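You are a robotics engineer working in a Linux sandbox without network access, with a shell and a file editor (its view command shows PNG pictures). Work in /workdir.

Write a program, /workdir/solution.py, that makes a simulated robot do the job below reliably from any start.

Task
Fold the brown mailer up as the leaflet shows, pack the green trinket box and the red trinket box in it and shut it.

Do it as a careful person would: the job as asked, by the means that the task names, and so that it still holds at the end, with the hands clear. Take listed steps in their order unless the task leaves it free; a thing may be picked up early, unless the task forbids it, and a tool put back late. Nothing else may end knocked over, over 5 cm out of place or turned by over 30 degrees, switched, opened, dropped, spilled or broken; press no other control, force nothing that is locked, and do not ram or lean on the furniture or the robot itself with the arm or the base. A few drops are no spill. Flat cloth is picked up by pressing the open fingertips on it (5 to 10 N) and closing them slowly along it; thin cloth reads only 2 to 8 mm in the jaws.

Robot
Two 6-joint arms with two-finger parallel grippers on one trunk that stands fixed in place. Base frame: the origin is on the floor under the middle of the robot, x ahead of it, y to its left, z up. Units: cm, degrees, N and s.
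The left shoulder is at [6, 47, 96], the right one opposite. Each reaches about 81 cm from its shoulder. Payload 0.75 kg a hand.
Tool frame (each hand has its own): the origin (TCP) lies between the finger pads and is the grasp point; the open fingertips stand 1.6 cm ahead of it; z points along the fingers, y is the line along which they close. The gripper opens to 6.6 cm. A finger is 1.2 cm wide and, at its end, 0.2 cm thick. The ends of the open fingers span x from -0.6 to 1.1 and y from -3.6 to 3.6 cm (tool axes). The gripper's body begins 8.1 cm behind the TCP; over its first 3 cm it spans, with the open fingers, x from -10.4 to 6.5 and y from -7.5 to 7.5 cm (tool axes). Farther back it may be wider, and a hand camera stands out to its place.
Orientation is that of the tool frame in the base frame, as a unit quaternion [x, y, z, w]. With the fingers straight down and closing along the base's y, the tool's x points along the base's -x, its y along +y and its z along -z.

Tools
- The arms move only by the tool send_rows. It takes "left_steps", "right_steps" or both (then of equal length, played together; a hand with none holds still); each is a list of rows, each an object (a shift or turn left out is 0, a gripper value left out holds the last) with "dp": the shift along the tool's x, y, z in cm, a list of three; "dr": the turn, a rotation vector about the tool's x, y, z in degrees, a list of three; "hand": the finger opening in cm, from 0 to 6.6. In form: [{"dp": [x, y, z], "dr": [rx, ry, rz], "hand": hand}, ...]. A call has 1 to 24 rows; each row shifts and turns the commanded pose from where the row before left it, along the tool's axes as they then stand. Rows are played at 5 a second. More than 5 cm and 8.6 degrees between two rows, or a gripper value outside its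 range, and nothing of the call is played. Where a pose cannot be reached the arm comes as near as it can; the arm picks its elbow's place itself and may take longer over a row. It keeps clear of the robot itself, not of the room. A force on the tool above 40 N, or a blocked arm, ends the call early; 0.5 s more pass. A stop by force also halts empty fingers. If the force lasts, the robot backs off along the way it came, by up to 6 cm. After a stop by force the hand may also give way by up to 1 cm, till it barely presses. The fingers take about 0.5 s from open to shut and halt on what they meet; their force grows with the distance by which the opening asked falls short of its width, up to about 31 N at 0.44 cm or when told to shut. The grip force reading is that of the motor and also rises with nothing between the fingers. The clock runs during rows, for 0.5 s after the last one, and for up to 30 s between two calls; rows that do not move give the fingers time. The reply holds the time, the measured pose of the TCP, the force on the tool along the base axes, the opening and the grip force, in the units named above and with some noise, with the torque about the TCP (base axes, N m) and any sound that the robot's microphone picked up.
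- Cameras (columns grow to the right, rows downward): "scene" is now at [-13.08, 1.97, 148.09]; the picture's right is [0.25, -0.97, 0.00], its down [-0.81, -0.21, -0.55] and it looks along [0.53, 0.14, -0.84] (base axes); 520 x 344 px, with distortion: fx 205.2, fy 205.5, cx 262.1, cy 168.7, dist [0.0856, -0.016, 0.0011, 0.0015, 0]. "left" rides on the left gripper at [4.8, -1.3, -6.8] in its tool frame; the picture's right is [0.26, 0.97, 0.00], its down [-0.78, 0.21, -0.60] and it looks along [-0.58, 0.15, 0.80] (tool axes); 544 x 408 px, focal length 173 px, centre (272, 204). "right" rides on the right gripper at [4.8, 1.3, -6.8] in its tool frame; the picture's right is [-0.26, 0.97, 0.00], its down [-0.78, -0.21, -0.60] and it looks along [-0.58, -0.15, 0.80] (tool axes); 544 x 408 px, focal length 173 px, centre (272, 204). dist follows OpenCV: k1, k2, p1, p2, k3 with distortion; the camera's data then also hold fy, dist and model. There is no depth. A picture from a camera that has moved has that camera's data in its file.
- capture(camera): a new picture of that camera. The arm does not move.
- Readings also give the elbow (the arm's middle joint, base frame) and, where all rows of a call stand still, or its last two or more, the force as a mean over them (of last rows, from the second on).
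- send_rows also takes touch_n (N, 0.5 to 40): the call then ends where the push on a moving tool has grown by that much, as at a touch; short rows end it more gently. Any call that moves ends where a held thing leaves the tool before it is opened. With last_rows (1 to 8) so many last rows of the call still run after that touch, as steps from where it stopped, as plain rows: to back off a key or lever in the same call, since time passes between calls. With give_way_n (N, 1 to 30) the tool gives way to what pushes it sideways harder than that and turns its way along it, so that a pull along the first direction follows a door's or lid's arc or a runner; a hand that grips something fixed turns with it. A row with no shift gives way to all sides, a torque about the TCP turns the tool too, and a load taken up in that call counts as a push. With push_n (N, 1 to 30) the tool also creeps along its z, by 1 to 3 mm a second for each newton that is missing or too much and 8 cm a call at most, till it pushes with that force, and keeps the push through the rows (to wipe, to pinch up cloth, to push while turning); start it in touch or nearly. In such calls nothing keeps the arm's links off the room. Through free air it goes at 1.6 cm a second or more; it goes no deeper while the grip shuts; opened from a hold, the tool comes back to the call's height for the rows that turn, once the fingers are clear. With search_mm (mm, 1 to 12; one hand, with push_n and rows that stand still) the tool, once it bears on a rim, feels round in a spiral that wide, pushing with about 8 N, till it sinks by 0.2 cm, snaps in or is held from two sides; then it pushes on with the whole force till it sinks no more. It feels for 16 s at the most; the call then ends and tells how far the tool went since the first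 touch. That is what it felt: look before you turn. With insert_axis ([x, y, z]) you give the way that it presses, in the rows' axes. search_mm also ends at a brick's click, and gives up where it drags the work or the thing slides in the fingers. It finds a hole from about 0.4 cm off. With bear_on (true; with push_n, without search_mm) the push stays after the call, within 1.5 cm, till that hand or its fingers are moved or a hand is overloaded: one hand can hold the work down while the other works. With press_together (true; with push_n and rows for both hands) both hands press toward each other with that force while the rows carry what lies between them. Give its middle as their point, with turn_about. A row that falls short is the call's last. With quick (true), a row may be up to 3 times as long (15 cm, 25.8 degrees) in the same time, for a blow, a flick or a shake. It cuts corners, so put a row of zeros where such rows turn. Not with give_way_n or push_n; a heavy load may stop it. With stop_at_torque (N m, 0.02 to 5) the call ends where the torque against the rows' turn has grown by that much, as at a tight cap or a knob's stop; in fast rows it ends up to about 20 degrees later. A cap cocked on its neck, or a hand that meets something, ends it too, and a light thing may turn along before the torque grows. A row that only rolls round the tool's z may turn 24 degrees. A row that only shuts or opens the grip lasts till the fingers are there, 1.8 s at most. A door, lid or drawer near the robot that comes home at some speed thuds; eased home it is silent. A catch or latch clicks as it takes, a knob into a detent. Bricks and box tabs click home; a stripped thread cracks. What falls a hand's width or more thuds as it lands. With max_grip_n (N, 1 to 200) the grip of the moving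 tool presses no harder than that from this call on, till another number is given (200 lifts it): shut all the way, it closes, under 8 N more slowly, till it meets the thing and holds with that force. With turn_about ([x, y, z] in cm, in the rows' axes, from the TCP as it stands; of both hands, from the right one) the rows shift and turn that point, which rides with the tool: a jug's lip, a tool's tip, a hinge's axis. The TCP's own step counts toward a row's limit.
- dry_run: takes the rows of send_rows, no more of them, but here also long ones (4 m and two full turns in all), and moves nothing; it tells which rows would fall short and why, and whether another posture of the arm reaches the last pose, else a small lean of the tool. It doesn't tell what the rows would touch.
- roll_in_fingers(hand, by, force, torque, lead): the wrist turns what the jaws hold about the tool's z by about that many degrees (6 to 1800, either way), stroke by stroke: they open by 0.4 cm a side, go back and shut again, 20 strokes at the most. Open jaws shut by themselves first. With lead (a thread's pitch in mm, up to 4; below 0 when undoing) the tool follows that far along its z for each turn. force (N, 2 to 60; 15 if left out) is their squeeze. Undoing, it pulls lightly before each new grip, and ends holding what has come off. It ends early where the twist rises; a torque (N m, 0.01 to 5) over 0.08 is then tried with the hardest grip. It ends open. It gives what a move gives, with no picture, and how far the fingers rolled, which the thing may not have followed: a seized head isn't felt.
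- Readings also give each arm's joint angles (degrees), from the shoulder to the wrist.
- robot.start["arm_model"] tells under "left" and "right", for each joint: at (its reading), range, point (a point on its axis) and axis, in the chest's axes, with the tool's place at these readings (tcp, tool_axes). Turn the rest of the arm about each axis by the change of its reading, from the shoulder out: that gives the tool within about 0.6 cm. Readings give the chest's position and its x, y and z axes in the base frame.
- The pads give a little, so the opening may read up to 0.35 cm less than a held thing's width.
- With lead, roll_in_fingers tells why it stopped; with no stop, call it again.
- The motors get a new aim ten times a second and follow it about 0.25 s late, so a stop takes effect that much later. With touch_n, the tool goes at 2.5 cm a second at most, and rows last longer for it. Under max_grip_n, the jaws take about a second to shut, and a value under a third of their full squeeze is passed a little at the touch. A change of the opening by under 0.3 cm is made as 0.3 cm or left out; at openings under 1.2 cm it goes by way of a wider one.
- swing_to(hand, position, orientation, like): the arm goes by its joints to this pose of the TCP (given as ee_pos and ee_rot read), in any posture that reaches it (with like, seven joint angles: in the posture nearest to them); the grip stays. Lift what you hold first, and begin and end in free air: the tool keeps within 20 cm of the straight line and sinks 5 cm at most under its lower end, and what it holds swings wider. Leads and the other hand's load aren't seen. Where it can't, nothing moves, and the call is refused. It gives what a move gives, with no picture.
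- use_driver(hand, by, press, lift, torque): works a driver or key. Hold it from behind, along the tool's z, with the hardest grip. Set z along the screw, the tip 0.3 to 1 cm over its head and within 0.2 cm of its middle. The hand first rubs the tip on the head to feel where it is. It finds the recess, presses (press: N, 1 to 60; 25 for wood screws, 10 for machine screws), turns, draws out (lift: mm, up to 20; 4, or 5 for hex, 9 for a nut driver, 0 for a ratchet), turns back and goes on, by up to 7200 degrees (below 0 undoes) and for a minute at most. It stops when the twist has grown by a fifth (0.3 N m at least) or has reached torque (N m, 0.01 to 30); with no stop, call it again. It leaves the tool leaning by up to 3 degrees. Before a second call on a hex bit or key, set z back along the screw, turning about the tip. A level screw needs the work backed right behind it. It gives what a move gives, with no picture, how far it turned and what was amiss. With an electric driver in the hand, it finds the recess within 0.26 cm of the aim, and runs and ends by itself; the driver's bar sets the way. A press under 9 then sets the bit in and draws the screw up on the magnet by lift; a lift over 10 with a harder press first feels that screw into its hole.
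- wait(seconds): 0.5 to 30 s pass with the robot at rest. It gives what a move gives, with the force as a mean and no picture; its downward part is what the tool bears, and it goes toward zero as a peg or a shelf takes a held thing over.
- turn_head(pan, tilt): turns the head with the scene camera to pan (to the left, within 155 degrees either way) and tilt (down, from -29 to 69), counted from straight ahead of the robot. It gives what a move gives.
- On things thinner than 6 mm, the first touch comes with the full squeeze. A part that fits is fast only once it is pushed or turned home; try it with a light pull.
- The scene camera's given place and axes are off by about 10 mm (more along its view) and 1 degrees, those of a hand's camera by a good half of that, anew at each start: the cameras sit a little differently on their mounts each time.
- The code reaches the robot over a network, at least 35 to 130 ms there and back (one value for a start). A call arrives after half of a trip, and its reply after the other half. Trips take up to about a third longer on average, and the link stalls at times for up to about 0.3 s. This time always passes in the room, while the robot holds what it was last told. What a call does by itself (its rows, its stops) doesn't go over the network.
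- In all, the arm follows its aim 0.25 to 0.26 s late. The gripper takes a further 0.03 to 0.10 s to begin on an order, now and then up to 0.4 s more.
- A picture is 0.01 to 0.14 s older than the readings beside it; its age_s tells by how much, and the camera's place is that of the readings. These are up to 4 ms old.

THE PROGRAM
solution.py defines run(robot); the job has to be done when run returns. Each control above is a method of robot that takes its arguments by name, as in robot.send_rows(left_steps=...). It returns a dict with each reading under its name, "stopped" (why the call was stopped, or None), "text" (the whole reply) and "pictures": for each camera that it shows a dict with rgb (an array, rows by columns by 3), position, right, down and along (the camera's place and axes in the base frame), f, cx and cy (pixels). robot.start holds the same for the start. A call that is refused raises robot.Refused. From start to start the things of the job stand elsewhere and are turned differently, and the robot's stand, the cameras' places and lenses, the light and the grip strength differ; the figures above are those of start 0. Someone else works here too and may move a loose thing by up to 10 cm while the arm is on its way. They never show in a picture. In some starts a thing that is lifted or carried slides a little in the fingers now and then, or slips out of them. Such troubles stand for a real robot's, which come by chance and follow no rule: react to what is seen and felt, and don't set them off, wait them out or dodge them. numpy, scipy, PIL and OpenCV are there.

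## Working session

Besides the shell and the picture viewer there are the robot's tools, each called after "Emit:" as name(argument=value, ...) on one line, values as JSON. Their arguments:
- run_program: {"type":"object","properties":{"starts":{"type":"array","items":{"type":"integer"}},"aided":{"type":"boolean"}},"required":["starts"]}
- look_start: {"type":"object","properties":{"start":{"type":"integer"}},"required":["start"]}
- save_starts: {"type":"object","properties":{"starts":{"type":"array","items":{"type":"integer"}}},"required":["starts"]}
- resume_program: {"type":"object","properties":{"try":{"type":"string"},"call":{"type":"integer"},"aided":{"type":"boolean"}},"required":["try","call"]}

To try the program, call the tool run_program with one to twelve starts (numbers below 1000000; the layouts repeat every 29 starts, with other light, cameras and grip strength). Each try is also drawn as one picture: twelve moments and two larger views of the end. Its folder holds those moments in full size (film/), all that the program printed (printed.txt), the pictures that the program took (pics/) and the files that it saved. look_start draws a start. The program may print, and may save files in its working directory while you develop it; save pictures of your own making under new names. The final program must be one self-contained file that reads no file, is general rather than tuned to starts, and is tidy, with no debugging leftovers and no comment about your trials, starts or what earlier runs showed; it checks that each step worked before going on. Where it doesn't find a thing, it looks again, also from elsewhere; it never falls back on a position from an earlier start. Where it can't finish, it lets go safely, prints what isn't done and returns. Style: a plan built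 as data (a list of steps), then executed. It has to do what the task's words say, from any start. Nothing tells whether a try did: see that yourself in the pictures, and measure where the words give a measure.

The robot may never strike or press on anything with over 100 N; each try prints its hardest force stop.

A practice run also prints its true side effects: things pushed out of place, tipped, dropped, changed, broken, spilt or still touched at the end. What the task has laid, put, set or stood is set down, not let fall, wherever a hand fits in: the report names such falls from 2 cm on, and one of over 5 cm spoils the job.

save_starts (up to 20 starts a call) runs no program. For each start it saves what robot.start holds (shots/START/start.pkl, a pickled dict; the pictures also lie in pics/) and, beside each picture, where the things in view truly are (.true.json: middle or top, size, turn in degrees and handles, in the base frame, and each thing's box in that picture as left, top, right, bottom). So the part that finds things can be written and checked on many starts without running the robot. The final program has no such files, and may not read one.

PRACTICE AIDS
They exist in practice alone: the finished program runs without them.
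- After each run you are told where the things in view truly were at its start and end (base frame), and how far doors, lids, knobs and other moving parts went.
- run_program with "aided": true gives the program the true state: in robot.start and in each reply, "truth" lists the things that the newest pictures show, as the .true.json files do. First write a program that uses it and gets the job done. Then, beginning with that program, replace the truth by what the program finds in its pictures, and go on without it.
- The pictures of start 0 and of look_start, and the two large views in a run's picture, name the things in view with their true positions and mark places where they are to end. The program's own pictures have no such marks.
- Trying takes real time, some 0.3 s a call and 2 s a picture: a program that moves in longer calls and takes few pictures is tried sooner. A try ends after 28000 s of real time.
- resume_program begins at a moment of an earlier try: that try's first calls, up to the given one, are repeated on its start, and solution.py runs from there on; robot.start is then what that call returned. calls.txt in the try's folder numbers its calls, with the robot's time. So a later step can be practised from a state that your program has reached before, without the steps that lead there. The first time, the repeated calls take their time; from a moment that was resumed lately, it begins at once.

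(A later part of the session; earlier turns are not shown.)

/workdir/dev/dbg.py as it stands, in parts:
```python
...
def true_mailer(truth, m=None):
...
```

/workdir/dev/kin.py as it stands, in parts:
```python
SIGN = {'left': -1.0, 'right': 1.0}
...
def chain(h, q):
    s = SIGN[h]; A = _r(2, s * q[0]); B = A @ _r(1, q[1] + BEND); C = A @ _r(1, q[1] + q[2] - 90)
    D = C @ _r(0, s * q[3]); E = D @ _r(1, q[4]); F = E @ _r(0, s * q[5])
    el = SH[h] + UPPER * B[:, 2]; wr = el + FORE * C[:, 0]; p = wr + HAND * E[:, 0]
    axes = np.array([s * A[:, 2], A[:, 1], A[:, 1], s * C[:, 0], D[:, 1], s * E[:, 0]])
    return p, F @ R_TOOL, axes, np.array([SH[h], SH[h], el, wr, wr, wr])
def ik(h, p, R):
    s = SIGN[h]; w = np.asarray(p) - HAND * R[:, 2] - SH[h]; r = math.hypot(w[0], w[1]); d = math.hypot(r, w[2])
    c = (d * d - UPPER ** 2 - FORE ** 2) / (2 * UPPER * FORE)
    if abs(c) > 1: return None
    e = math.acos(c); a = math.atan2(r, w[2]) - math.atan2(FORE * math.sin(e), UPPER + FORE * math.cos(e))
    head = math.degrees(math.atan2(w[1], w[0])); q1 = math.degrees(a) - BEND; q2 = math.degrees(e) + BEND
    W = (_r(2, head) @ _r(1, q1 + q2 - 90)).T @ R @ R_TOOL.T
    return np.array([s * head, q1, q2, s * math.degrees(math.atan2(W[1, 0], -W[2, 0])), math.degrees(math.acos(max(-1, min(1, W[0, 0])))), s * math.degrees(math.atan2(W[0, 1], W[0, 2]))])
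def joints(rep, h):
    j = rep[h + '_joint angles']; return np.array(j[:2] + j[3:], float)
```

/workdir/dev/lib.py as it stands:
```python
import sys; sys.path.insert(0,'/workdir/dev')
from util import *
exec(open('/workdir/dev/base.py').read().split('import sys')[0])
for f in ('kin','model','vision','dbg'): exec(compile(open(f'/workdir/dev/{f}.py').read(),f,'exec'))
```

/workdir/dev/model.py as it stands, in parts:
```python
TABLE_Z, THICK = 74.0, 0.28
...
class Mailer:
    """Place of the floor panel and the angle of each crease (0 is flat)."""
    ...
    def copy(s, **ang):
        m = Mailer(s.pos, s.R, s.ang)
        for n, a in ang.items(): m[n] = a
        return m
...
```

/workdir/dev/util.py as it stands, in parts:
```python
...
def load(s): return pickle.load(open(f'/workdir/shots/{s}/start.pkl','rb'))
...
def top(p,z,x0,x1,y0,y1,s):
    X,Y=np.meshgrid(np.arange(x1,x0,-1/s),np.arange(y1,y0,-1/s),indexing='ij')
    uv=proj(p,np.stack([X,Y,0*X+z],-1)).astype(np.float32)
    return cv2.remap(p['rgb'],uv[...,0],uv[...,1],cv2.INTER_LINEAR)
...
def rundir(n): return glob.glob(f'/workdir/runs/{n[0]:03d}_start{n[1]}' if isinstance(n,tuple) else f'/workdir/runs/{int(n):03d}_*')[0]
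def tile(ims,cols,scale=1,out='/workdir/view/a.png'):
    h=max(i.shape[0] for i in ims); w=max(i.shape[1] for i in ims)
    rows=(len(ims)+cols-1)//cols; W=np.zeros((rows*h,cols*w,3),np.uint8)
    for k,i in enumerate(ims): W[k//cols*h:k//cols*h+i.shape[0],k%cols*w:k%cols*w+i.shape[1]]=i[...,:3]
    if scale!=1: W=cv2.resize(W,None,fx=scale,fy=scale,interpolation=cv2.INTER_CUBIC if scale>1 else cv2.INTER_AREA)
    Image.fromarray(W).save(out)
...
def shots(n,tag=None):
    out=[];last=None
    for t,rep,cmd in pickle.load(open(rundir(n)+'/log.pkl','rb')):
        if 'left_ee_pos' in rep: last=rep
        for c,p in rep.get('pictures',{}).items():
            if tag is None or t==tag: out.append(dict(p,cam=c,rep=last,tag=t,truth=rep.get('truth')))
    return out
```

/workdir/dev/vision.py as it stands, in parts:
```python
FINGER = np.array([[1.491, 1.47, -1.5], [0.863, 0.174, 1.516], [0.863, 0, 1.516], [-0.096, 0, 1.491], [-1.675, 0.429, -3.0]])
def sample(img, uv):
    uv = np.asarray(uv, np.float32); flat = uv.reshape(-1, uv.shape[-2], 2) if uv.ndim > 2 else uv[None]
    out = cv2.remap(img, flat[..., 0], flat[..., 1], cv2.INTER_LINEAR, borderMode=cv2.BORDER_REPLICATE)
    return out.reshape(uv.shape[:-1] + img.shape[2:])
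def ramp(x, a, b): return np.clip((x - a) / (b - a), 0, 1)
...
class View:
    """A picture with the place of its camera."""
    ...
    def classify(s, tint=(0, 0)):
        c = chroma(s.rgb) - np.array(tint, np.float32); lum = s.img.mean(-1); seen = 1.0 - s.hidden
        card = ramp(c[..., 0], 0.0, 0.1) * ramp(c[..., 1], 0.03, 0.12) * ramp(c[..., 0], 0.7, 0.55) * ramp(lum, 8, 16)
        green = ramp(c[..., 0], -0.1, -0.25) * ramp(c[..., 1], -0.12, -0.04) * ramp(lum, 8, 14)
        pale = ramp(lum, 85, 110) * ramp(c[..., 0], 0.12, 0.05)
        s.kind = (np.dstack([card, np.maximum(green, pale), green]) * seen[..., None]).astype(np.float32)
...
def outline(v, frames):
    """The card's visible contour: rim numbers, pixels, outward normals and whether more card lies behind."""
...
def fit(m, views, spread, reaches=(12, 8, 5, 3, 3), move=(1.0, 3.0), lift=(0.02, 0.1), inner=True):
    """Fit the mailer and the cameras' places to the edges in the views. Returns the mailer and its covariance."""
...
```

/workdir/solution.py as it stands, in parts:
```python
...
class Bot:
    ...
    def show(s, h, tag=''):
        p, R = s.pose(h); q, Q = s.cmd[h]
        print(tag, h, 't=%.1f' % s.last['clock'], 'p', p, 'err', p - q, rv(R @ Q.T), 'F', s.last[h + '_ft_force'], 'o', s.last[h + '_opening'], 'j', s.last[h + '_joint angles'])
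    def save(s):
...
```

```bash
cd /workdir; grep right runs/006_start0/out.txt | cut -c1-170 | head -6; python3 - <<'E'
src=open('/workdir/dev/t3.py').read().split('for j in range(6):\n    for sel')[0]
exec(src)
for r in rows:
    if r[0]==5: print(r[1][0],r[2],r[5],r[3][:5])
import collections
keys=collections.Counter()
for run in[(6,4),(6,7),(6,0),(6,21),5]:
    for t,rep,cmd in pickle.load(open(rundir(run)+'/log.pkl','rb')):
        for k in rep:
            if not k.startswith(('left_','right_')) and k not in('stopped','text','clock','chest position','chest axes','head pan, tilt','truth','pictures','taken') and 'joints allow' not in k: print(run,k,rep[k])
E
```

```text
right [ 0.04 -0.01  0.05] [0.08 0.1  0.11] [-0.04 -0.12  0.21 -0.01 -0.21  0.08]
 right t=58.3 p [34.98 -2.7  93.42] err [ 0.26 -5.83 -0.01] [-8.14 -1.1  14.15] F [-1.9, -4.2, 0.6] o 6.59 j [58.7, 15.7, 0.0, 103.6, -14.0, 20.9, 175.0]
 right t=59.9 p [35.02 -2.76 93.54] err [ 2.43 -0.55  4.63] [ -0.36 -73.64 120.59] F [-2.2, -3.8, -0.2] o 4.02 j [58.7, 15.8, 0.0, 102.9, -13.7, 22.3, 175.4]
 right t=62.1 p [27.63  0.89 96.79] err [-14.05   3.78   6.24] [ -0.1  -72.35 120.82] F [-0.6, 0.6, -1.6] o 1.48 j [57.8, 13.7, 0.0, 101.3, 42.3, 32.3, 127.4]
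 right t=64.2 p [29.22  2.65 93.57] err [-9.49  1.35 11.61] [  -0.97 -110.85  136.79] F [-1.7, -4.3, 0.3] o 6.59 j [59.2, 23.4, 0.0, 87.5, 23.8, 43.2, 175.2]
 right t=65.2 p [29.03  2.54 93.27] err [-14.14   4.61   8.53] [ 27.11 -92.79 129.54] F [3.0, 4.8, -1.9] o 4.02 j [60.0, 22.5, 0.0, 89.9, 22.3, 39.8, 175.3]
r [-0.04 -0.19  0.7  -1.21  0.42  0.82] [ 64.57   3.05   2.21  22.49 -29.55 -10.  ] [ 0.18  0.15  1.17 -0.05  0.68]
r [-0.6   0.54  1.25 -0.53 -0.08 -0.66] [ 32.13  63.51 -56.61 -19.92 -13.73  41.9 ] [ 0.05  0.32  1.44 -0.07  0.95]
r [-0.5   0.3   0.49 -1.11  0.48 -0.06] [ 0.    3.15  0.04  0.21 -3.19 -0.25] [-0.18 -2.4   0.14 -0.1   0.72]
r [-0.52 -0.5   0.41 -1.06  0.16 -0.13] [ 0.    1.13 -0.14  0.07 -0.98 -0.09] [-0.16 -4.76 -1.86 -0.01 -0.07]
r [-0.56 -0.85  0.32 -0.88  0.01 -0.25] [ 0.    0.58 -0.1   0.04 -0.48 -0.04] [-0.42 -7.78 -2.26 -0.09  0.35]
r [-0.51 -1.06 -0.16 -1.04  0.32 -0.13] [ 0.    0.59 -0.12  0.04 -0.46 -0.04] [-0.01 -9.32 -2.96 -0.02  0.22]
r [-0.5  -1.53 -0.   -1.21  0.    0.05] [ 0.    0.6  -0.14  0.04 -0.45 -0.04] [ -0.09 -10.63  -3.85  -0.07  -0.11]
r [-0.51 -1.83 -0.25 -1.17  0.11  0.06] [ 0.    0.6  -0.16  0.04 -0.44 -0.04] [ -0.23 -11.39  -3.91  -0.09   0.01]
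r [-0.48 -2.25 -0.3  -1.47  0.1   0.36] [ 0.    0.61 -0.18  0.04 -0.43 -0.04] [ -0.88 -12.53  -4.42  -0.19  -0.11]
l [ 0.59 -0.4  -0.58  0.13  0.59  0.  ] [ -8.85  11.01  32.14  50.6  -43.   -39.2 ] [-0.06 -0.39 -0.51  0.13 -0.08]
l [ 0.56 -0.64 -0.38  0.1   0.55  0.32] [ -0.     9.44   0.54  16.21  -5.25 -18.28] [ 0.06 -0.43 -0.54  0.13  0.09]
l [ 0.54 -0.55 -0.15  0.8   0.4  -0.  ] [ 0.    2.47 -0.08  4.83 -0.85 -5.32] [ 0.17 -0.63 -0.43  0.12  0.29]
l [ 0.56 -0.48 -0.13  0.81  0.42  0.1 ] [ 0.    1.25 -0.07  2.49 -0.35 -2.73] [ 0.08 -0.61 -0.38  0.09  0.22]
l [ 0.48 -0.55  0.02  0.85  0.45 -0.03] [ 0.    1.25 -0.1   2.53 -0.29 -2.76] [-0.09 -0.39 -0.09  0.03  0.12]
l [ 0.52 -0.56  0.06  0.5   0.53  0.46] [ 0.    1.26 -0.12  2.55 -0.24 -2.78] [-0.03 -0.35  0.    0.01  0.15]
l [ 0.11 -1.34  0.31 -0.21  1.19  0.48] [ 0.    1.26 -0.14  2.56 -0.19 -2.78] [-0.85 -4.56  3.25 -0.61  1.47]
l [-1.37 -0.7   0.92  0.84  0.49 -0.99] [ 2.23 -1.   -0.66 -1.87 -0.27  4.39] [-2.3  -2.68  3.96 -0.89 -0.08]
(6, 0) right hand out of reach, approached as far as the arm can row 17 (row 17: joint 6 at its end (1 is at the shoulder); short by 0.8 cm and 2.0 degrees)
(6, 0) right hand out of reach, approached as far as the arm can row 1 (row 1: joint 6 at its end (1 is at the shoulder); short by 0.3 cm and 5.0 degrees)
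(6, 0) right hand out of reach, approached as far as the arm can row 6 (row 6: joint 6 at its end (1 is at the shoulder); short by 0.7 cm and 5.0 degrees)
(6, 0) right hand out of reach, approached as far as the arm can row 1 (row 1: joint 6 at its end (1 is at the shoulder); short by 0.8 cm and 4.0 degrees)
(6, 0) right hand out of reach, approached as far as the arm can row 3 (row 3: joint 6 at its end (1 is at the shoulder); short by 0.5 cm and 2.0 degrees)
(6, 0) right hand out of reach, approached as far as the arm can row 6 (row 6: joint 6 at its end (1 is at the shoulder); short by 0.9 cm and 5.0 degrees)
(6, 0) right hand out of reach, approached as far as the arm can row 1 (row 1: joint 6 at its end (1 is at the shoulder); short by 1.6 cm and 6.0 degrees)
(6, 0) right hand out of reach, approached as far as the arm can row 1 (row 1: joint 6 at its end (1 is at the shoulder); short by 0.9 cm and 6.0 degrees)
(6, 21) right hand out of reach, approached as far as the arm can row 17 (row 17: joint 6 at its end (1 is at the shoulder); short by 0.8 cm and 3.0 degrees)
(6, 21) right hand out of reach, approached as far as the arm can row 1 (row 1: joint 6 at its end (1 is at the shoulder); short by 0.4 cm and 4.0 degrees)
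(6, 21) right hand out of reach, approached as far as the arm can row 1 (row 1: joint 6 at its end (1 is at the shoulder); short by 1.9 cm and 3.0 degrees)
(6, 21) right hand out of reach, approached as far as the arm can row 1 (row 1: joint 6 at its end (1 is at the shoulder); short by 1.8 cm and 5.0 degrees)
(6, 21) right hand out of reach, approached as far as the arm can row 2 (row 2: the arm can't take that pose from this posture; short by 1.4 cm and 2.0 degrees)
(6, 21) right hand out of reach, approached as far as the arm can row 1 (row 1: the arm can't take that pose from this posture; short by 1.0 cm and 6.0 degrees)
(6, 21) right hand out of reach, approached as far as the arm can row 1 (row 1: joint 6 at its end (1 is at the shoulder); short by 0.5 cm and 4.0 degrees)
(6, 21) right hand out of reach, approached as far as the arm can row 3 (row 3: joint 6 at its end (1 is at the shoulder); short by 1.2 cm and 3.0 degrees)
(6, 21) stops so far 1, the hardest at 47 N
(6, 21) stopped in row 3 (right hand) the force on the tool passed its limit at 47 N (the readings are from after the stop); the commanded pose is now the measured one
(6, 21) right hand out of reach, approached as far as the arm can row 1 (row 1: joint 6 at its end (1 is at the shoulder); short by 0.9 cm and 3.0 degrees)
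(6, 21) stops so far 1, the hardest at 47 N
(6, 21) right hand out of reach, approached as far as the arm can row 8 (row 8: the arm would meet the robot's body; short by 1.0 cm and 4.0 degrees)
(6, 21) stops so far 1, the hardest at 47 N
(6, 21) right hand out of reach, approached as far as the arm can row 1 (row 1: joint 6 at its end (1 is at the shoulder); short by 1.3 cm and 0.0 degrees)
(6, 21) stops so far 1, the hardest at 47 N
(6, 21) right hand out of reach, approached as far as the arm can row 1 (row 1: joint 6 at its end (1 is at the shoulder); short by 2.2 cm and 5.0 degrees)
(6, 21) stops so far 1, the hardest at 47 N
(6, 21) stops so far 1, the hardest at 47 N
(6, 21) stops so far 1, the hardest at 47 N
(6, 21) stops so far 1, the hardest at 47 N
(6, 21) right hand out of reach, approached as far as the arm can row 1 (row 1: joint 6 at its end (1 is at the shoulder); short by 0.8 cm and 3.0 degrees)
(6, 21) stops so far 1, the hardest at 47 N
5 stops so far 1, the hardest at 41 N
5 stopped in row 1 (left hand) the force on the tool passed its limit at 41 N (the readings are from after the stop); the commanded pose is now the measured one
5 stops so far 1, the hardest at 41 N
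5 stops so far 1, the hardest at 41 N
5 stops so far 1, the hardest at 41 N
5 stops so far 1, the hardest at 41 N
5 stops so far 1, the hardest at 41 N
5 stops so far 1, the hardest at 41 N
5 stops so far 1, the hardest at 41 N
5 stops so far 1, the hardest at 41 N
5 stops so far 1, the hardest at 41 N
5 stops so far 1, the hardest at 41 N
5 stops so far 1, the hardest at 41 N
5 stops so far 1, the hardest at 41 N
5 stops so far 1, the hardest at 41 N
5 stops so far 1, the hardest at 41 N
5 stops so far 1, the hardest at 41 N
5 stops so far 1, the hardest at 41 N
5 stops so far 1, the hardest at 41 N
```

```bash
cd /workdir
cat > dev/base.py <<'E'
import math
import numpy as np
import cv2
from scipy.spatial.transform import Rotation as Rot

def unit(v):
    v = np.asarray(v, float); return v / np.linalg.norm(v)
def frame(z, y=None, x=None):
    z = unit(z)
    if y is not None:
        y = unit(np.asarray(y, float) - z * np.dot(y, z)); x = np.cross(y, z)
    else:
        x = unit(np.asarray(x, float) - z * np.dot(x, z)); y = np.cross(z, x)
    return np.column_stack([x, y, z])
def rv(R): return np.degrees(cv2.Rodrigues(np.ascontiguousarray(R))[0].ravel()) if 0 < np.trace(R) < 2.999 else Rot.from_matrix(R).as_rotvec(degrees=True)
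def rot(v): return cv2.Rodrigues(np.radians(np.asarray(v, float)))[0]
def Rz(a): return rot([0, 0, a])
def ortho(M):
    u, _, vt = np.linalg.svd(M); return u @ vt
def sind(a): return math.sin(math.radians(a))
def cosd(a): return math.cos(math.radians(a))
UP = np.array([0, 0, 1.0])
CAM_R = {'left': ortho(np.array([[0.26, 0.97, 0], [-0.78, 0.21, -0.6], [-0.58, 0.15, 0.8]]).T),
         'right': ortho(np.array([[-0.26, 0.97, 0], [-0.78, -0.21, -0.6], [-0.58, -0.15, 0.8]]).T)}
CAM_P = {'left': np.array([4.8, -1.3, -6.8]), 'right': np.array([4.8, 1.3, -6.8])}
SH = {'left': np.array([6, 47, 96.]), 'right': np.array([6, -47, 96.])}
E
cat > dev/arm.py <<'E'

TIP = np.array([0.38, 0, 1.51])
STIFF = np.radians([43, 265, 227, 10, 37, 10.4])
class Trouble(Exception):
    pass
def jacobian(h, q, point=None):
    p, R, ax, pt = chain(h, q); p = p + R @ TIP if point is None else point
    return np.vstack([np.cross(ax, p - pt).T * math.pi / 180, ax.T])

class Arm:
    """One arm. Its poses are true poses of the point between the fingertips."""
    def __init__(s, h):
        s.h = h; s.zero = np.zeros(6); s.base = np.zeros(3); s.tip = TIP.copy(); s.cam_p = CAM_P[h]; s.cam_R = CAM_R[h]
        s.band = np.array([0.12, 0.6, 0.4, 0.15, 0.1, 0.2]); s.sag = np.zeros(6); s.side = np.zeros(6); s.load = np.zeros(3)
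    def read(s, rep):
        s.raw = np.array(rep[s.h + '_ee_pos'], float), Rot.from_quat(rep[s.h + '_ee_rot']).as_matrix()
        j = joints(rep, s.h); q = ik(s.h, *s.raw); s.q = j if q is None or abs(q - j).max() > 1 else q
        s.opening = rep[s.h + '_opening']; s.force = np.array(rep[s.h + '_ft_force'], float)
    def pose(s, q=None):
        p, R = chain(s.h, (s.q if q is None else q) + s.zero)[:2]; return p + R @ s.tip + s.base, R
    def solve(s, p, R):
        q = ik(s.h, np.asarray(p) - R @ s.tip - s.base, R); return None if q is None else q - s.zero
    def camera(s, q=None):
        p, R = s.pose(q); return p + R @ (s.cam_p - TIP), R @ s.cam_R
    def aims(s, path, loads):
        """Joint commands that make up for sag and friction and press with the given loads."""
        out, side, last = [], s.side.copy(), s.goal
        for q, load in zip(path, loads):
            push = jacobian(s.h, q)[:3].T @ load * (180 / math.pi / 100) / STIFF
            before = jacobian(s.h, last)[:3].T @ s.load * (180 / math.pi / 100) / STIFF
            side = np.clip(side + (q - last + push - before) / 0.15, -1, 1); last, s.load = q, np.array(load, float)
            out.append(q + push + s.sag + s.band * side)
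        s.side, s.goal = side, last
        return out

class Rig:
    """The robot, seen as two calibrated arms."""
    def __init__(s, robot):
        s.robot = robot; s.left, s.right = s.arms = Arm('left'), Arm('right'); s.take(robot.start)
        for a in s.arms: s.sync(a)
    def other(s, a): return s.arms[a is s.left]
    def take(s, rep, tag=''):
        if 'left_ee_pos' in rep:
            s.last = rep
            for a in s.arms: a.read(rep)
        record(s, rep, tag)
        return rep
    def sync(s, a):
        a.cmd, a.goal, a.side, a.load = a.raw, a.q.copy(), np.zeros(6), np.zeros(3)
    def swing(s, a, q):
        p, R = chain(a.h, q)[:2]
        s.take(s.robot.swing_to(hand=a.h, position=p.tolist(), orientation=Rot.from_matrix(R).as_quat().tolist(), like=[q[0], q[1], 0, *q[2:]]))
        s.sync(a); a.cmd, a.goal = (p, R), np.array(q, float)
    def play(s, plans, **options):
        """plans: {arm: [(joints, opening or None, load)]}, one entry for each row."""
        n = max(len(p) for p in plans.values())
        plans = {a: p + [(p[-1][0], None, p[-1][2])] * (n - len(p)) for a, p in plans.items()}
        aims = {a: [chain(a.h, q)[:2] for q in a.aims([r[0] for r in p], [r[2] for r in p])] for a, p in plans.items()}
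        for i in range(0, n, 24):
            steps = {}
            for a, p in plans.items():
                steps[a.h + '_steps'] = rows = []
                for (pos, R), (_, opening, _) in zip(aims[a][i:i + 24], p[i:i + 24]):
                    rows.append({'dp': (a.cmd[1].T @ (pos - a.cmd[0])).tolist(), 'dr': rv(a.cmd[1].T @ R).tolist()}); a.cmd = pos, R
                    if opening is not None: rows[-1]['hand'] = float(np.clip(opening, 0, 6.6))
            rep = s.take(s.robot.send_rows(**steps, **options))
            short = [a for a in plans if any(k.startswith(a.h + ' hand out of reach') for k in rep)]
            if rep['stopped'] or short:
                log('STOP', rep['stopped'], [v for k, v in rep.items() if 'out of reach' in k])
                for a in plans: s.sync(a)
                return False
        return True
    def rows(s, a, marks, speed=3.5, turn=6.0, straight=True):
        """Rows through the marks (position, axes[, opening[, load]]), straight or by the joints."""
        out, q0, load0 = [], a.goal, a.load
        for mark in marks:
            p, R, opening, load = (*mark, None, None)[:4]; load = np.zeros(3) if load is None else np.asarray(load, float)
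            q1 = a.solve(p, R); p0, R0 = a.pose(q0); w = rv(R @ R0.T)
            if q1 is None: raise Trouble('a pose is out of reach')
            if straight:
                n = max(1, math.ceil(max(np.linalg.norm(p - p0) / speed, np.linalg.norm(w) / turn, np.linalg.norm(load - load0) / 4) - 1e-6))
                path = [a.solve(p0 + (p - p0) * t, rot(w * t) @ R0) for t in np.arange(1, n + 1) / n]
                if any(q is None for q in path): raise Trouble('a path is out of reach')
            else:
                path = s.blend(a, q0, q1, speed, turn); n = len(path)
            out += [(q, opening if i == 0 else None, load0 + (load - load0) * (i + 1) / n) for i, q in enumerate(path)]
            q0, load0 = q1, load
        return out
    def blend(s, a, q0, q1, speed=3.5, turn=6.0):
        poses = [a.pose(q0 + (q1 - q0) * t) for t in np.linspace(0, 1, 9)]
        n = max(1, math.ceil(8 * max(max(np.linalg.norm(u[0] - v[0]) / speed, np.linalg.norm(rv(u[1].T @ v[1])) / turn) for u, v in zip(poses, poses[1:]))))
        return [q0 + (q1 - q0) * (i + 1) / n for i in range(n)]
    def move(s, a, marks, speed=3.5, turn=6.0, straight=True, **options):
        return s.play({a: s.rows(a, marks, speed, turn, straight)}, **options)
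    def settle(s, a, tol=0.1, tries=4):
        """In free air: bring the tool to its goal, and learn how the arm sags here."""
        for _ in range(tries):
            miss = a.goal - a.q; off = jacobian(a.h, a.q) @ miss
            if np.linalg.norm(off[:3]) < tol and np.linalg.norm(off[3:]) < 1.0: return
            back = miss * a.side < 0
            a.sag = a.sag + miss * np.where(back, 0.5, 1.0)
            a.side = np.where(abs(miss) > 0.08, np.sign(miss), a.side)
            s.play({a: [(a.goal, None, np.zeros(3))]})
    def grip(s, a, opening, **options):
        return s.play({a: [(a.goal, opening, a.load), (a.goal, None, a.load)]}, **options)
    def picture(s, name, tag=''):
        return s.take(s.robot.capture(camera=name), tag)['pictures'][name]
    def view(s, a, pic=None, sure=(0.12, 0.25), tag=''):
        v = View(pic or s.picture(a.h, tag), *a.camera()); v.info = np.diag(1 / np.repeat(sure, 3) ** 2); v.arm = a; v.q = a.q.copy()
        v.hidden = finger_mask(a, v, a.opening); v.classify()
        return v

def finger_pixels(h, mount, X, view):
    x = (X - CAM_P[h] - mount[:3]) @ (rot(mount[3:]) @ CAM_R[h]); return view.c + view.f * x[..., :2] / x[..., 2:]
def finger_edges(h, mount, opening, view):
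    U, N = [], []
    for side in (1, -1):
        P = (FINGER + [0, opening / 2, 0]) * [1, side, 1]
        for i, t in ((0, np.linspace(0.06, 0.94, 14)), (2, np.linspace(0.25, 0.75, 5)), (3, np.linspace(0.06, 0.94, 18))):
            u = finger_pixels(h, mount, P[i] + (P[i + 1] - P[i]) * t[:, None], view); d = unit(u[-1] - u[0])
            U.append(u); N.append(np.tile(np.array([-d[1], d[0]]) * side, (len(t), 1)))
    return np.vstack(U), np.vstack(N)
def finger_mask(a, view, opening):
    mask = np.zeros(view.rgb.shape[:2], np.uint8)
    body = np.vstack([FINGER, [[1.5, 0.3, -1.5], [2.3, 0.5, -3.2], [2.3, 2.2, -3.2], [-1.9, 2.2, -4.4], [-1.9, 0.6, -4.4], [2.4, 0.6, -5.8], [2.4, 2.2, -5.8]]])
    for side in (1, -1):
        x = ((body + [0, opening / 2, 0]) * [1, side, 1] - a.cam_p) @ a.cam_R; u = view.c + view.f * x[:, :2] / np.maximum(x[:, 2:], 0.4)
        for part in (u[:6], u[[0, 4, 5, 6, 7, 8, 9, 10, 11]]): cv2.fillConvexPoly(mask, cv2.convexHull(np.round(part).astype(np.int32)), 1)
    return cv2.dilate(mask, np.ones((3, 3), np.uint8))
def find_mount(a, shots):
    """Where the camera sits on the hand, from the fingers' outline. shots: [(opening, view)]."""
    view = shots[0][1]; groups = {}
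    for opening, v in shots: groups.setdefault(round(opening), []).append((opening, v.rgb))
    images = [(np.mean([o for o, _ in g]), np.max([im for _, im in g], 0).astype(np.float32).mean(-1)) for g in groups.values()]
    mount, rng = np.zeros(6), np.random.default_rng(0); sd = np.array([0.55, 0.55, 0.6, 0.45, 0.45, 0.45])
    for width, spread, count in ((5, 1.0, 700), (3, 0.3, 250), (1.5, 0.1, 200)):
        soft = [(o, cv2.GaussianBlur(np.log(g + 10), (0, 0), width * 0.7)) for o, g in images]
        def score(x):
            edges = [(g, *finger_edges(a.h, x, o, view)) for o, g in soft]
            return sum(np.clip(sample(g, U + N * width) - sample(g, U - N * width), -1, 1).sum() for g, U, N in edges)
        best = score(mount)
        for i in range(count):
            x = rng.normal(size=6) * sd * spread if spread == 1 and i < 400 else mount + rng.normal(size=6) * sd * spread * 0.3
            if score(x) > best: best, mount = score(x), x
    for reach in (7, 5, 3, 3):
        found, t = [], np.arange(-reach, reach + 0.01, 0.25)
        for o, g in images:
            U, N = finger_edges(a.h, mount, o, view); line = sample(cv2.GaussianBlur(g, (0, 0), 0.6), U[:, None] + N[:, None] * t[:, None])
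            d = line[:, 4:] - line[:, :-4]; top = d.max(1, keepdims=True)
            w = np.maximum(d - 0.6 * top, 0) * (abs(np.arange(d.shape[1]) - d.argmax(1)[:, None]) < 6)
            found.append((o, U + N * ((w * t[2:-2]).sum(1) / (w.sum(1) + 1e-9))[:, None], N, ramp(top[:, 0], 5, 20)))
        miss = lambda x: np.concatenate([((finger_edges(a.h, x, o, view)[0] - T) * N).sum(1) * w for o, T, N, w in found] + [0.3 * x / sd])
        for _ in range(3):
            r = miss(mount); J = np.array([(miss(mount + 1e-3 * e) - r) * 1e3 for e in np.eye(6)]).T
            w = 1 / (1 + (r * 5 / reach) ** 2); w[-6:] = 1; mount = mount - np.linalg.solve(J.T @ (J * w[:, None]), J.T @ (w * r))
    a.cam_p, a.cam_R = CAM_P[a.h] + mount[:3], rot(mount[3:]) @ CAM_R[a.h]
    log('mount', a.h, mount, np.median(abs(r)))
    return np.median(abs(r)) < 0.6

def calibrate(rig, m, views):
    """Joint offsets of both arms and the flat blank's place, from views of it."""
    n = 12; sd = np.r_[5.0, 5, 10, np.tile([2.0, 1.2, 1.5, 3.5, 3, 2.5] + [0.1] * 3 + [0.06] * 3, 2)]; x = np.zeros(3 + 2 * n); m0 = m.copy()
    def apply(x):
        for a, y in zip(rig.arms, x[3:].reshape(2, n)): a.zero, a.base, a.tip = y[:6], y[6:9], TIP + y[9:]
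        return Mailer(m0.pos + [x[0], x[1], 0], Rz(x[2]) @ m0.R)
    for reaches, sure in (((36, 26, 18, 12, 8, 5, 3), (1.5, 4.0)), ((14, 9, 6, 4, 3), (0.7, 1.5)), ((5, 3, 3), (0.7, 1.5))):
        seen = []
        for v in views:
            v.eye0, v.axes0 = v.eye, v.axes = v.arm.camera(v.q); v.info = np.diag(1 / np.repeat(sure, 3) ** 2)
            C = fit(m, [v], {}, reaches, (1e-3, 1e-3), (1e-3, 1e-3), False)[1][-6:, -6:]
            if v.support > 30: seen.append((v, (v.eye - m.pos) @ m.R, m.R.T @ v.axes, np.linalg.cholesky(np.linalg.inv(4 * C + np.diag(np.repeat([0.05, 0.1], 3) ** 2))).T))
        def miss(x):
            mm = apply(x); out = []
            for v, eye, axes, W in seen:
                e, A = v.arm.camera(v.q); out.append(W @ np.r_[e - mm.pos - mm.R @ eye, rv(A @ (mm.R @ axes).T)])
            return np.array(out).reshape(-1, 6)
        for it in range(8):
            r = miss(x); J = np.array([(miss(x + 1e-2 * e) - r).ravel() * 100 for e in np.eye(len(x))]).T
            size = np.linalg.norm(r, axis=1); w = np.repeat(1 / (1 + (size / max(3.0, 1.5 * np.median(size))) ** 2) ** 2, 6)
            x = x - np.linalg.solve(J.T @ (J * w[:, None]) + np.diag(1 / sd ** 2), J.T @ (w * r.ravel()) + x / sd ** 2)
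        m = apply(x); log('cal', size.round(1), [int(v.support) for v in views])
    log('cal', m, x[3:15], x[15:])
    return m, [sum(v.arm is a and e < 5 for (v, *_), e in zip(seen, size)) for a in rig.arms]
E
cat > dev/rec.py <<'E'

import pickle
np.set_printoptions(precision=2, suppress=True, linewidth=200)
LOG = []; OUT = []
def log(*a):
    if not OUT: OUT.append(open('out.txt', 'w', buffering=1))
    print(*a, file=OUT[0])
def record(rig, rep, tag):
    LOG.append((tag, {k: v for k, v in rep.items() if k != 'text'}, {a.h: {k: (v.copy() if hasattr(v, 'copy') else v) for k, v in a.__dict__.items()} for a in rig.arms}))
def save_log(): pickle.dump(LOG, open('log.pkl', 'wb'))
SHORT = {'front wall': 'F', 'back wall': 'B', 'lid': 'L', 'tuck flap': 'T'}
for _s in ('left', 'right'):
    for _n, _a in [('front ear', 'fe'), ('back ear', 'be'), ('outer wall', 'o'), ('wall top', 't'), ('inner wall', 'i'), ('lid wing', 'w')]:
        SHORT[_s + ' ' + _n] = _s[0] + _a
def truth_now(): return LOG[-1][1].get('truth', [])
def angles():
    T = {t['name'].replace('brown mailer', '').strip() or 'floor': t for t in truth_now()}
    s = ' '.join('%s=%.0f' % (SHORT[n], t['now']) for n, t in sorted(T.items()) if n in SHORT and abs(t['now']) > 0.7)
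    if 'floor' in T: s += ' | %s %s t%s' % (T['floor']['centre'], T['floor']['yaw'], T['floor']['tilt'])
    return s
def show(rig, a, m, tag=''):
    p, R = a.pose(); g = a.pose(a.goal)[0]; o = m.pos * [1, 1, 0] + TABLE_Z * UP
    log('%s %s #%d tip' % (tag, a.h[0], len(LOG) - 1), (p - o) @ m.R, 'err', (p - g) @ m.R, 'F', (a.force @ m.R).round(0), 'o%.2f' % a.opening, angles(), *[v for k, v in rig.last.items() if 'sound' in k or 'hear' in k])
E
cat > dev/setup.py <<'E'

def stance(h, p, lean, swing, spin):
    """Tool axes at p: leaning away from the shoulder, swung to the left of that, and spun about the fingers."""
    d = np.asarray(p) - SH[h]
    return Rz(math.degrees(math.atan2(d[1], d[0]))) @ rot([swing, -lean, 0]) @ np.diag([-1.0, 1, -1]) @ Rz(spin)
def park(rig, a):
    p = np.array([33, 30 * -SIGN[a.h], 104.0]); rig.move(a, [(p, stance(a.h, p, 10, 0, 0))], straight=False)
def setup(rig, m):
    for a in rig.arms[::-1]:
        q = a.q.copy(); p, R = chain(a.h, q)[:2]
        if q[0] < 0: q[5] += 20 - q[0]; q[0] = 20
        else: q = ik(a.h, p + [0, 0, 2], R)
        rig.swing(a, q); log('swing', a.h, a.q - q)
    views = []
    for a in rig.arms:
        park(rig, rig.other(a)); s = SIGN[a.h]; shots = []
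        for k, (lean, swing, spin, high) in enumerate(((10, 0, 0, 16), (35, -20, 60, 11), (20, 20, 110, 14), (40, 5, 10, 9), (25, 22, -60, 12), (15, -22, -110, 13))):
            for extra in range(0, 45, 5):
                R = stance(a.h, m.pos, lean + extra, s * swing, s * spin); C = R @ a.cam_R
                look = unit(C[:, 2] - 0.45 * C[:, 1]); look = unit(look + np.array([0, 0, -1.0]))
                p = m.pos + m.R @ [0, 3, 0] - look * (high + 6) / -look[2] - R @ (a.cam_p - TIP)
                p[2] = max(p[2], TABLE_Z + 9); p[0] = max(p[0], 30); p[:2] -= max(0, p[:2] @ [0.7, 0.7] - 44) * np.array([0.7, 0.7]); q = a.solve(p, R)
                if q is not None and q[1] < 64 and q[4] > 18: break
            else: continue
            rig.move(a, [(p, R, (6.6, 4.0)[k % 2])], straight=False); log('free', a.h, a.q - a.goal, a.side); rig.settle(a, 0.3, 1)
            shots.append((a.opening, rig.view(a, tag='cal')))
        find_mount(a, shots)
        for o, v in shots: v.hidden = finger_mask(a, v, o); v.classify()
        views += [v for o, v in shots]
    m, good = calibrate(rig, m, views); log(good)
    return m
def dump_state(rig, m):
    return repr(({a.h: {k: np.asarray(getattr(a, k)).tolist() for k in ('zero', 'base', 'tip', 'cam_p', 'cam_R', 'sag', 'side', 'load', 'goal')} | {'cmd': [x.tolist() for x in a.cmd]} for a in rig.arms}, m.pos.tolist(), m.R.tolist(), m.ang.tolist()))
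def checkpoint(rig, m, name):
    open('state_%s_%d.txt' % (name, BASE[0] + len(LOG) - 1), 'w').write(dump_state(rig, m))
BASE = [0]
def restore(rig):
    BASE[0], (arms, pos, R, ang) = RESUME
    for a in rig.arms:
        for k, v in arms[a.h].items(): setattr(a, k, tuple(np.array(x) for x in v) if k == 'cmd' else np.array(v))
    return Mailer(pos, R, ang)
E
cat > dev/e5.py <<'E'
def run(robot):
    try:
        rig = Rig(robot); m = true_mailer(truth_now()); log(m)
        m.pos[:2] += [0.8, -0.7]; m.R = Rz(2) @ m.R
        m = setup(rig, m); checkpoint(rig, m, 'cal'); log(angles())
    finally:
        save_log()
E
cat > build.sh <<'E'
#!/bin/bash
# usage: build.sh main.py [statefile]
cd /workdir/dev; cat base.py kin.py model.py vision.py arm.py rec.py dbg.py setup.py $EXTRA > ../solution.py
if [ -n "$2" ]; then n=$(basename $2 .txt); echo "RESUME = (${n##*_}, $(cat ../$2))" >> ../solution.py; echo "resume at call ${n##*_}"; fi
cat $1 >> ../solution.py; python3 -m py_compile ../solution.py
E
chmod +x build.sh; ./build.sh e5.py
cat > dev/lib.py <<'E'
import sys; sys.path.insert(0,'/workdir/dev')
from util import *
for f in ('base','kin','model','vision','arm','rec','dbg','setup'): exec(compile(open(f'/workdir/dev/{f}.py').read(),f,'exec'))
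OUT.append(sys.stdout)
E
```

```text
(no output)
```

Emit:
run_program(starts=[4], aided=true)

```text
start 4: the program ran to its end; ended at 58 s after 35 calls; force stops 0; side effects: none; picture: runs/007_start4/film.png
truly, at the start (base frame, cm): brown mailer middle [36.8, 13.6, 74.1], turned -76.0 degrees; green trinket box middle [57.3, -11.4, 75.7], turned 76.0 degrees; brown mailer inside top [37.2, 13.7, 74.3], turned -76.0 degrees; red trinket box middle [59.2, -4.3, 75.7], turned 76.0 degrees; brown mailer front wall middle [28.8, 11.6, 74.1], turned to 0.0 degrees (shut 90.0, open 0.0); brown mailer left front ear middle [26.4, 21.8, 74.1], turned to -0.0 degrees (shut 90.0, open 0.0); brown mailer left outer wall middle [34.2, 24.3, 74.1], turned to -0.0 degrees (shut 90.0, open 0.0); brown mailer left wall top middle [33.5, 27.2, 74.1], turned to 0.0 degrees (shut 90.0, open 0.0); brown mailer left inner wall middle [32.8, 30.0, 74.1], turned to 0.0 degrees (shut 90.0, open 0.0); brown mailer back wall middle [44.9, 15.6, 74.1], turned to -0.0 degrees (shut 90.0, open 0.0); brown mailer left back ear middle [42.3, 25.7, 74.1], turned to 0.0 degrees (shut 90.0, open 0.0); brown mailer right front ear middle [31.4, 1.5, 74.1], turned to -0.0 degrees (shut 90.0, open 0.0); brown mailer right outer wall middle [39.5, 2.9, 74.1], turned to -0.0 degrees (shut 90.0, open 0.0); brown mailer right wall top middle [40.2, 0.0, 74.1], turned to 0.0 degrees (shut 90.0, open 0.0); brown mailer right back ear middle [47.3, 5.4, 74.1], turned to 0.0 degrees (shut 90.0, open 0.0); brown mailer lid middle [52.8, 17.5, 74.1], turned to -0.0 degrees (shut 90.0, open 0.0)
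truly, at the end (base frame, cm): brown mailer middle [36.8, 13.6, 74.1], turned -76.0 degrees; green trinket box middle [57.3, -11.4, 75.7], turned 76.0 degrees; brown mailer inside top [37.2, 13.7, 74.3], turned -76.0 degrees; red trinket box middle [59.2, -4.3, 75.7], turned 76.0 degrees; brown mailer front wall middle [28.8, 11.6, 74.1], turned to 0.0 degrees (shut 90.0, open 0.0); brown mailer back wall middle [44.9, 15.6, 74.1], turned to -0.0 degrees (shut 90.0, open 0.0); brown mailer left outer wall middle [34.2, 24.3, 74.1], turned to -0.0 degrees (shut 90.0, open 0.0); brown mailer right outer wall middle [39.5, 2.9, 74.1], turned to -0.0 degrees (shut 90.0, open 0.0); brown mailer left front ear middle [26.4, 21.8, 74.1], turned to -0.0 degrees (shut 90.0, open 0.0); brown mailer left back ear middle [42.3, 25.7, 74.1], turned to 0.0 degrees (shut 90.0, open 0.0); brown mailer left wall top middle [33.5, 27.2, 74.1], turned to 0.0 degrees (shut 90.0, open 0.0); brown mailer right front ear middle [31.4, 1.5, 74.1], turned to -0.0 degrees (shut 90.0, open 0.0); brown mailer right back ear middle [47.3, 5.4, 74.1], turned to 0.0 degrees (shut 90.0, open 0.0); brown mailer right wall top middle [40.2, 0.0, 74.1], turned to 0.0 degrees (shut 90.0, open 0.0); brown mailer left inner wall middle [32.8, 30.0, 74.1], turned to 0.0 degrees (shut 90.0, open 0.0); brown mailer lid middle [52.8, 17.5, 74.1], turned to -0.0 degrees (shut 90.0, open 0.0)
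truly, parts that move: brown mailer front wall turns from 90 (shut) to 0 (open) degrees: 0 at the start, 0 to 0 on the way, 0 at the end; brown mailer left front ear turns from 90 (shut) to 0 (open) degrees: -0 at the start, -0 to -0 on the way, -0 at the end; brown mailer left outer wall turns from 90 (shut) to 0 (open) degrees: -0 at the start, -0 to -0 on the way, -0 at the end; brown mailer left wall top turns from 90 (shut) to 0 (open) degrees: 0 at the start, 0 to 0 on the way, 0 at the end; brown mailer left inner wall turns from 90 (shut) to 0 (open) degrees: 0 at the start, 0 to 0 on the way, 0 at the end; brown mailer back wall turns from 90 (shut) to 0 (open) degrees: -0 at the start, -0 to -0 on the way, -0 at the end; brown mailer left back ear turns from 90 (shut) to 0 (open) degrees: 0 at the start, 0 to 0 on the way, 0 at the end; brown mailer right front ear turns from 90 (shut) to 0 (open) degrees: -0 at the start, -0 to -0 on the way, -0 at the end
```

```bash
cd /workdir; d=$(ls -d runs/* | tail -1); ls $d; cat $d/out.txt; tail -2 $d/calls.txt
```

```text
calls.txt
film
film.png
log.pkl
out.txt
pics
printed.txt
solution.py
state_cal_35.txt
 | [36.84 13.6  74.14] -76.2
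swing right [-0.49  0.06  0.6   0.3  -0.06 -0.55]
swing left [ 0.04  0.39  0.97 -0.04 -0.06  0.04]
free left [ 0.19  0.88  0.79 -0.04  0.02  0.33] [-1.  1.  1.  1. -1. -1.]
free left [-0.32  0.5   0.07 -0.21  0.03  0.07] [ 1. -1.  1. -1. -1.  1.]
free left [ 0.24  0.05 -0.18 -0.5   0.25 -0.11] [-1.  1. -1.  1.  1. -1.]
free left [-0.01 -0.04 -0.1   0.18 -0.42 -0.1 ] [ 1. -1.  1.  1. -1. -1.]
free left [ 0.19  0.09  0.06  0.22 -0.03 -0.44] [-1.  1. -1. -1.  1.  1.]
free left [ 0.14  0.15 -0.13  0.3   0.22 -0.09] [ 1.  1. -1. -1.  1.  1.]
mount left [ 0.83 -0.15 -0.58  0.42 -0.43 -0.02] 0.0658865640247624
free right [ 0.19  0.36  2.41  0.15 -0.62 -0.05] [ 1.  1. -1.  1. -1. -1.]
free right [-0.38  1.18 -1.92  0.4   0.33 -0.49] [ 1.  1.  1. -1. -1.  1.]
free right [ 0.47  0.46 -0.06 -1.08  0.16  0.84] [-1.  1. -1.  1.  1.  1.]
free right [-0.18  0.83  0.37  0.29 -0.12  0.53] [ 1. -1.  1. -1. -1. -1.]
free right [ 0.16 -0.1  -0.56  0.2  -0.13 -0.17] [-1. -1. -1.  1.  1. -1.]
free right [-0.14 -0.44  0.36  0.55 -0.14 -0.05] [ 1.  1. -1. -1.  1. -1.]
mount right [ 0.02  0.67  0.13 -0.08 -0.37  0.09] 0.06796991165199591
cal [1.8 1.1 1.6 1.1 1.4 1.2 0.4 0.9 0.7 1.2 0.8 1.2] [194, 160, 233, 125, 156, 183, 183, 151, 174, 168, 155, 165]
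cal [1.7 1.1 1.6 1.1 1.4 1.2 0.4 0.8 0.7 1.2 0.7 1.2] [193, 160, 232, 124, 157, 183, 184, 151, 175, 167, 152, 164]
cal [1.7 1.1 1.6 1.1 1.3 1.2 0.5 0.8 0.7 1.2 0.7 1.3] [193, 160, 232, 124, 155, 182, 190, 150, 174, 166, 152, 165]
cal  | [36.06 13.56 74.14] -75.3 [-1.09 -0.16 -0.05  2.79  2.66  2.36  0.   -0.04 -0.01 -0.01  0.02 -0.  ] [ 1.71  0.52 -0.11 -4.19  0.49 -0.72 -0.    0.04  0.01 -0.01  0.02 -0.01]
[np.int64(6), np.int64(6)]
 | [36.8, 13.6, 74.1] -76.0 t0
34 58.3 s send_rows
35 58.4 s capture
```

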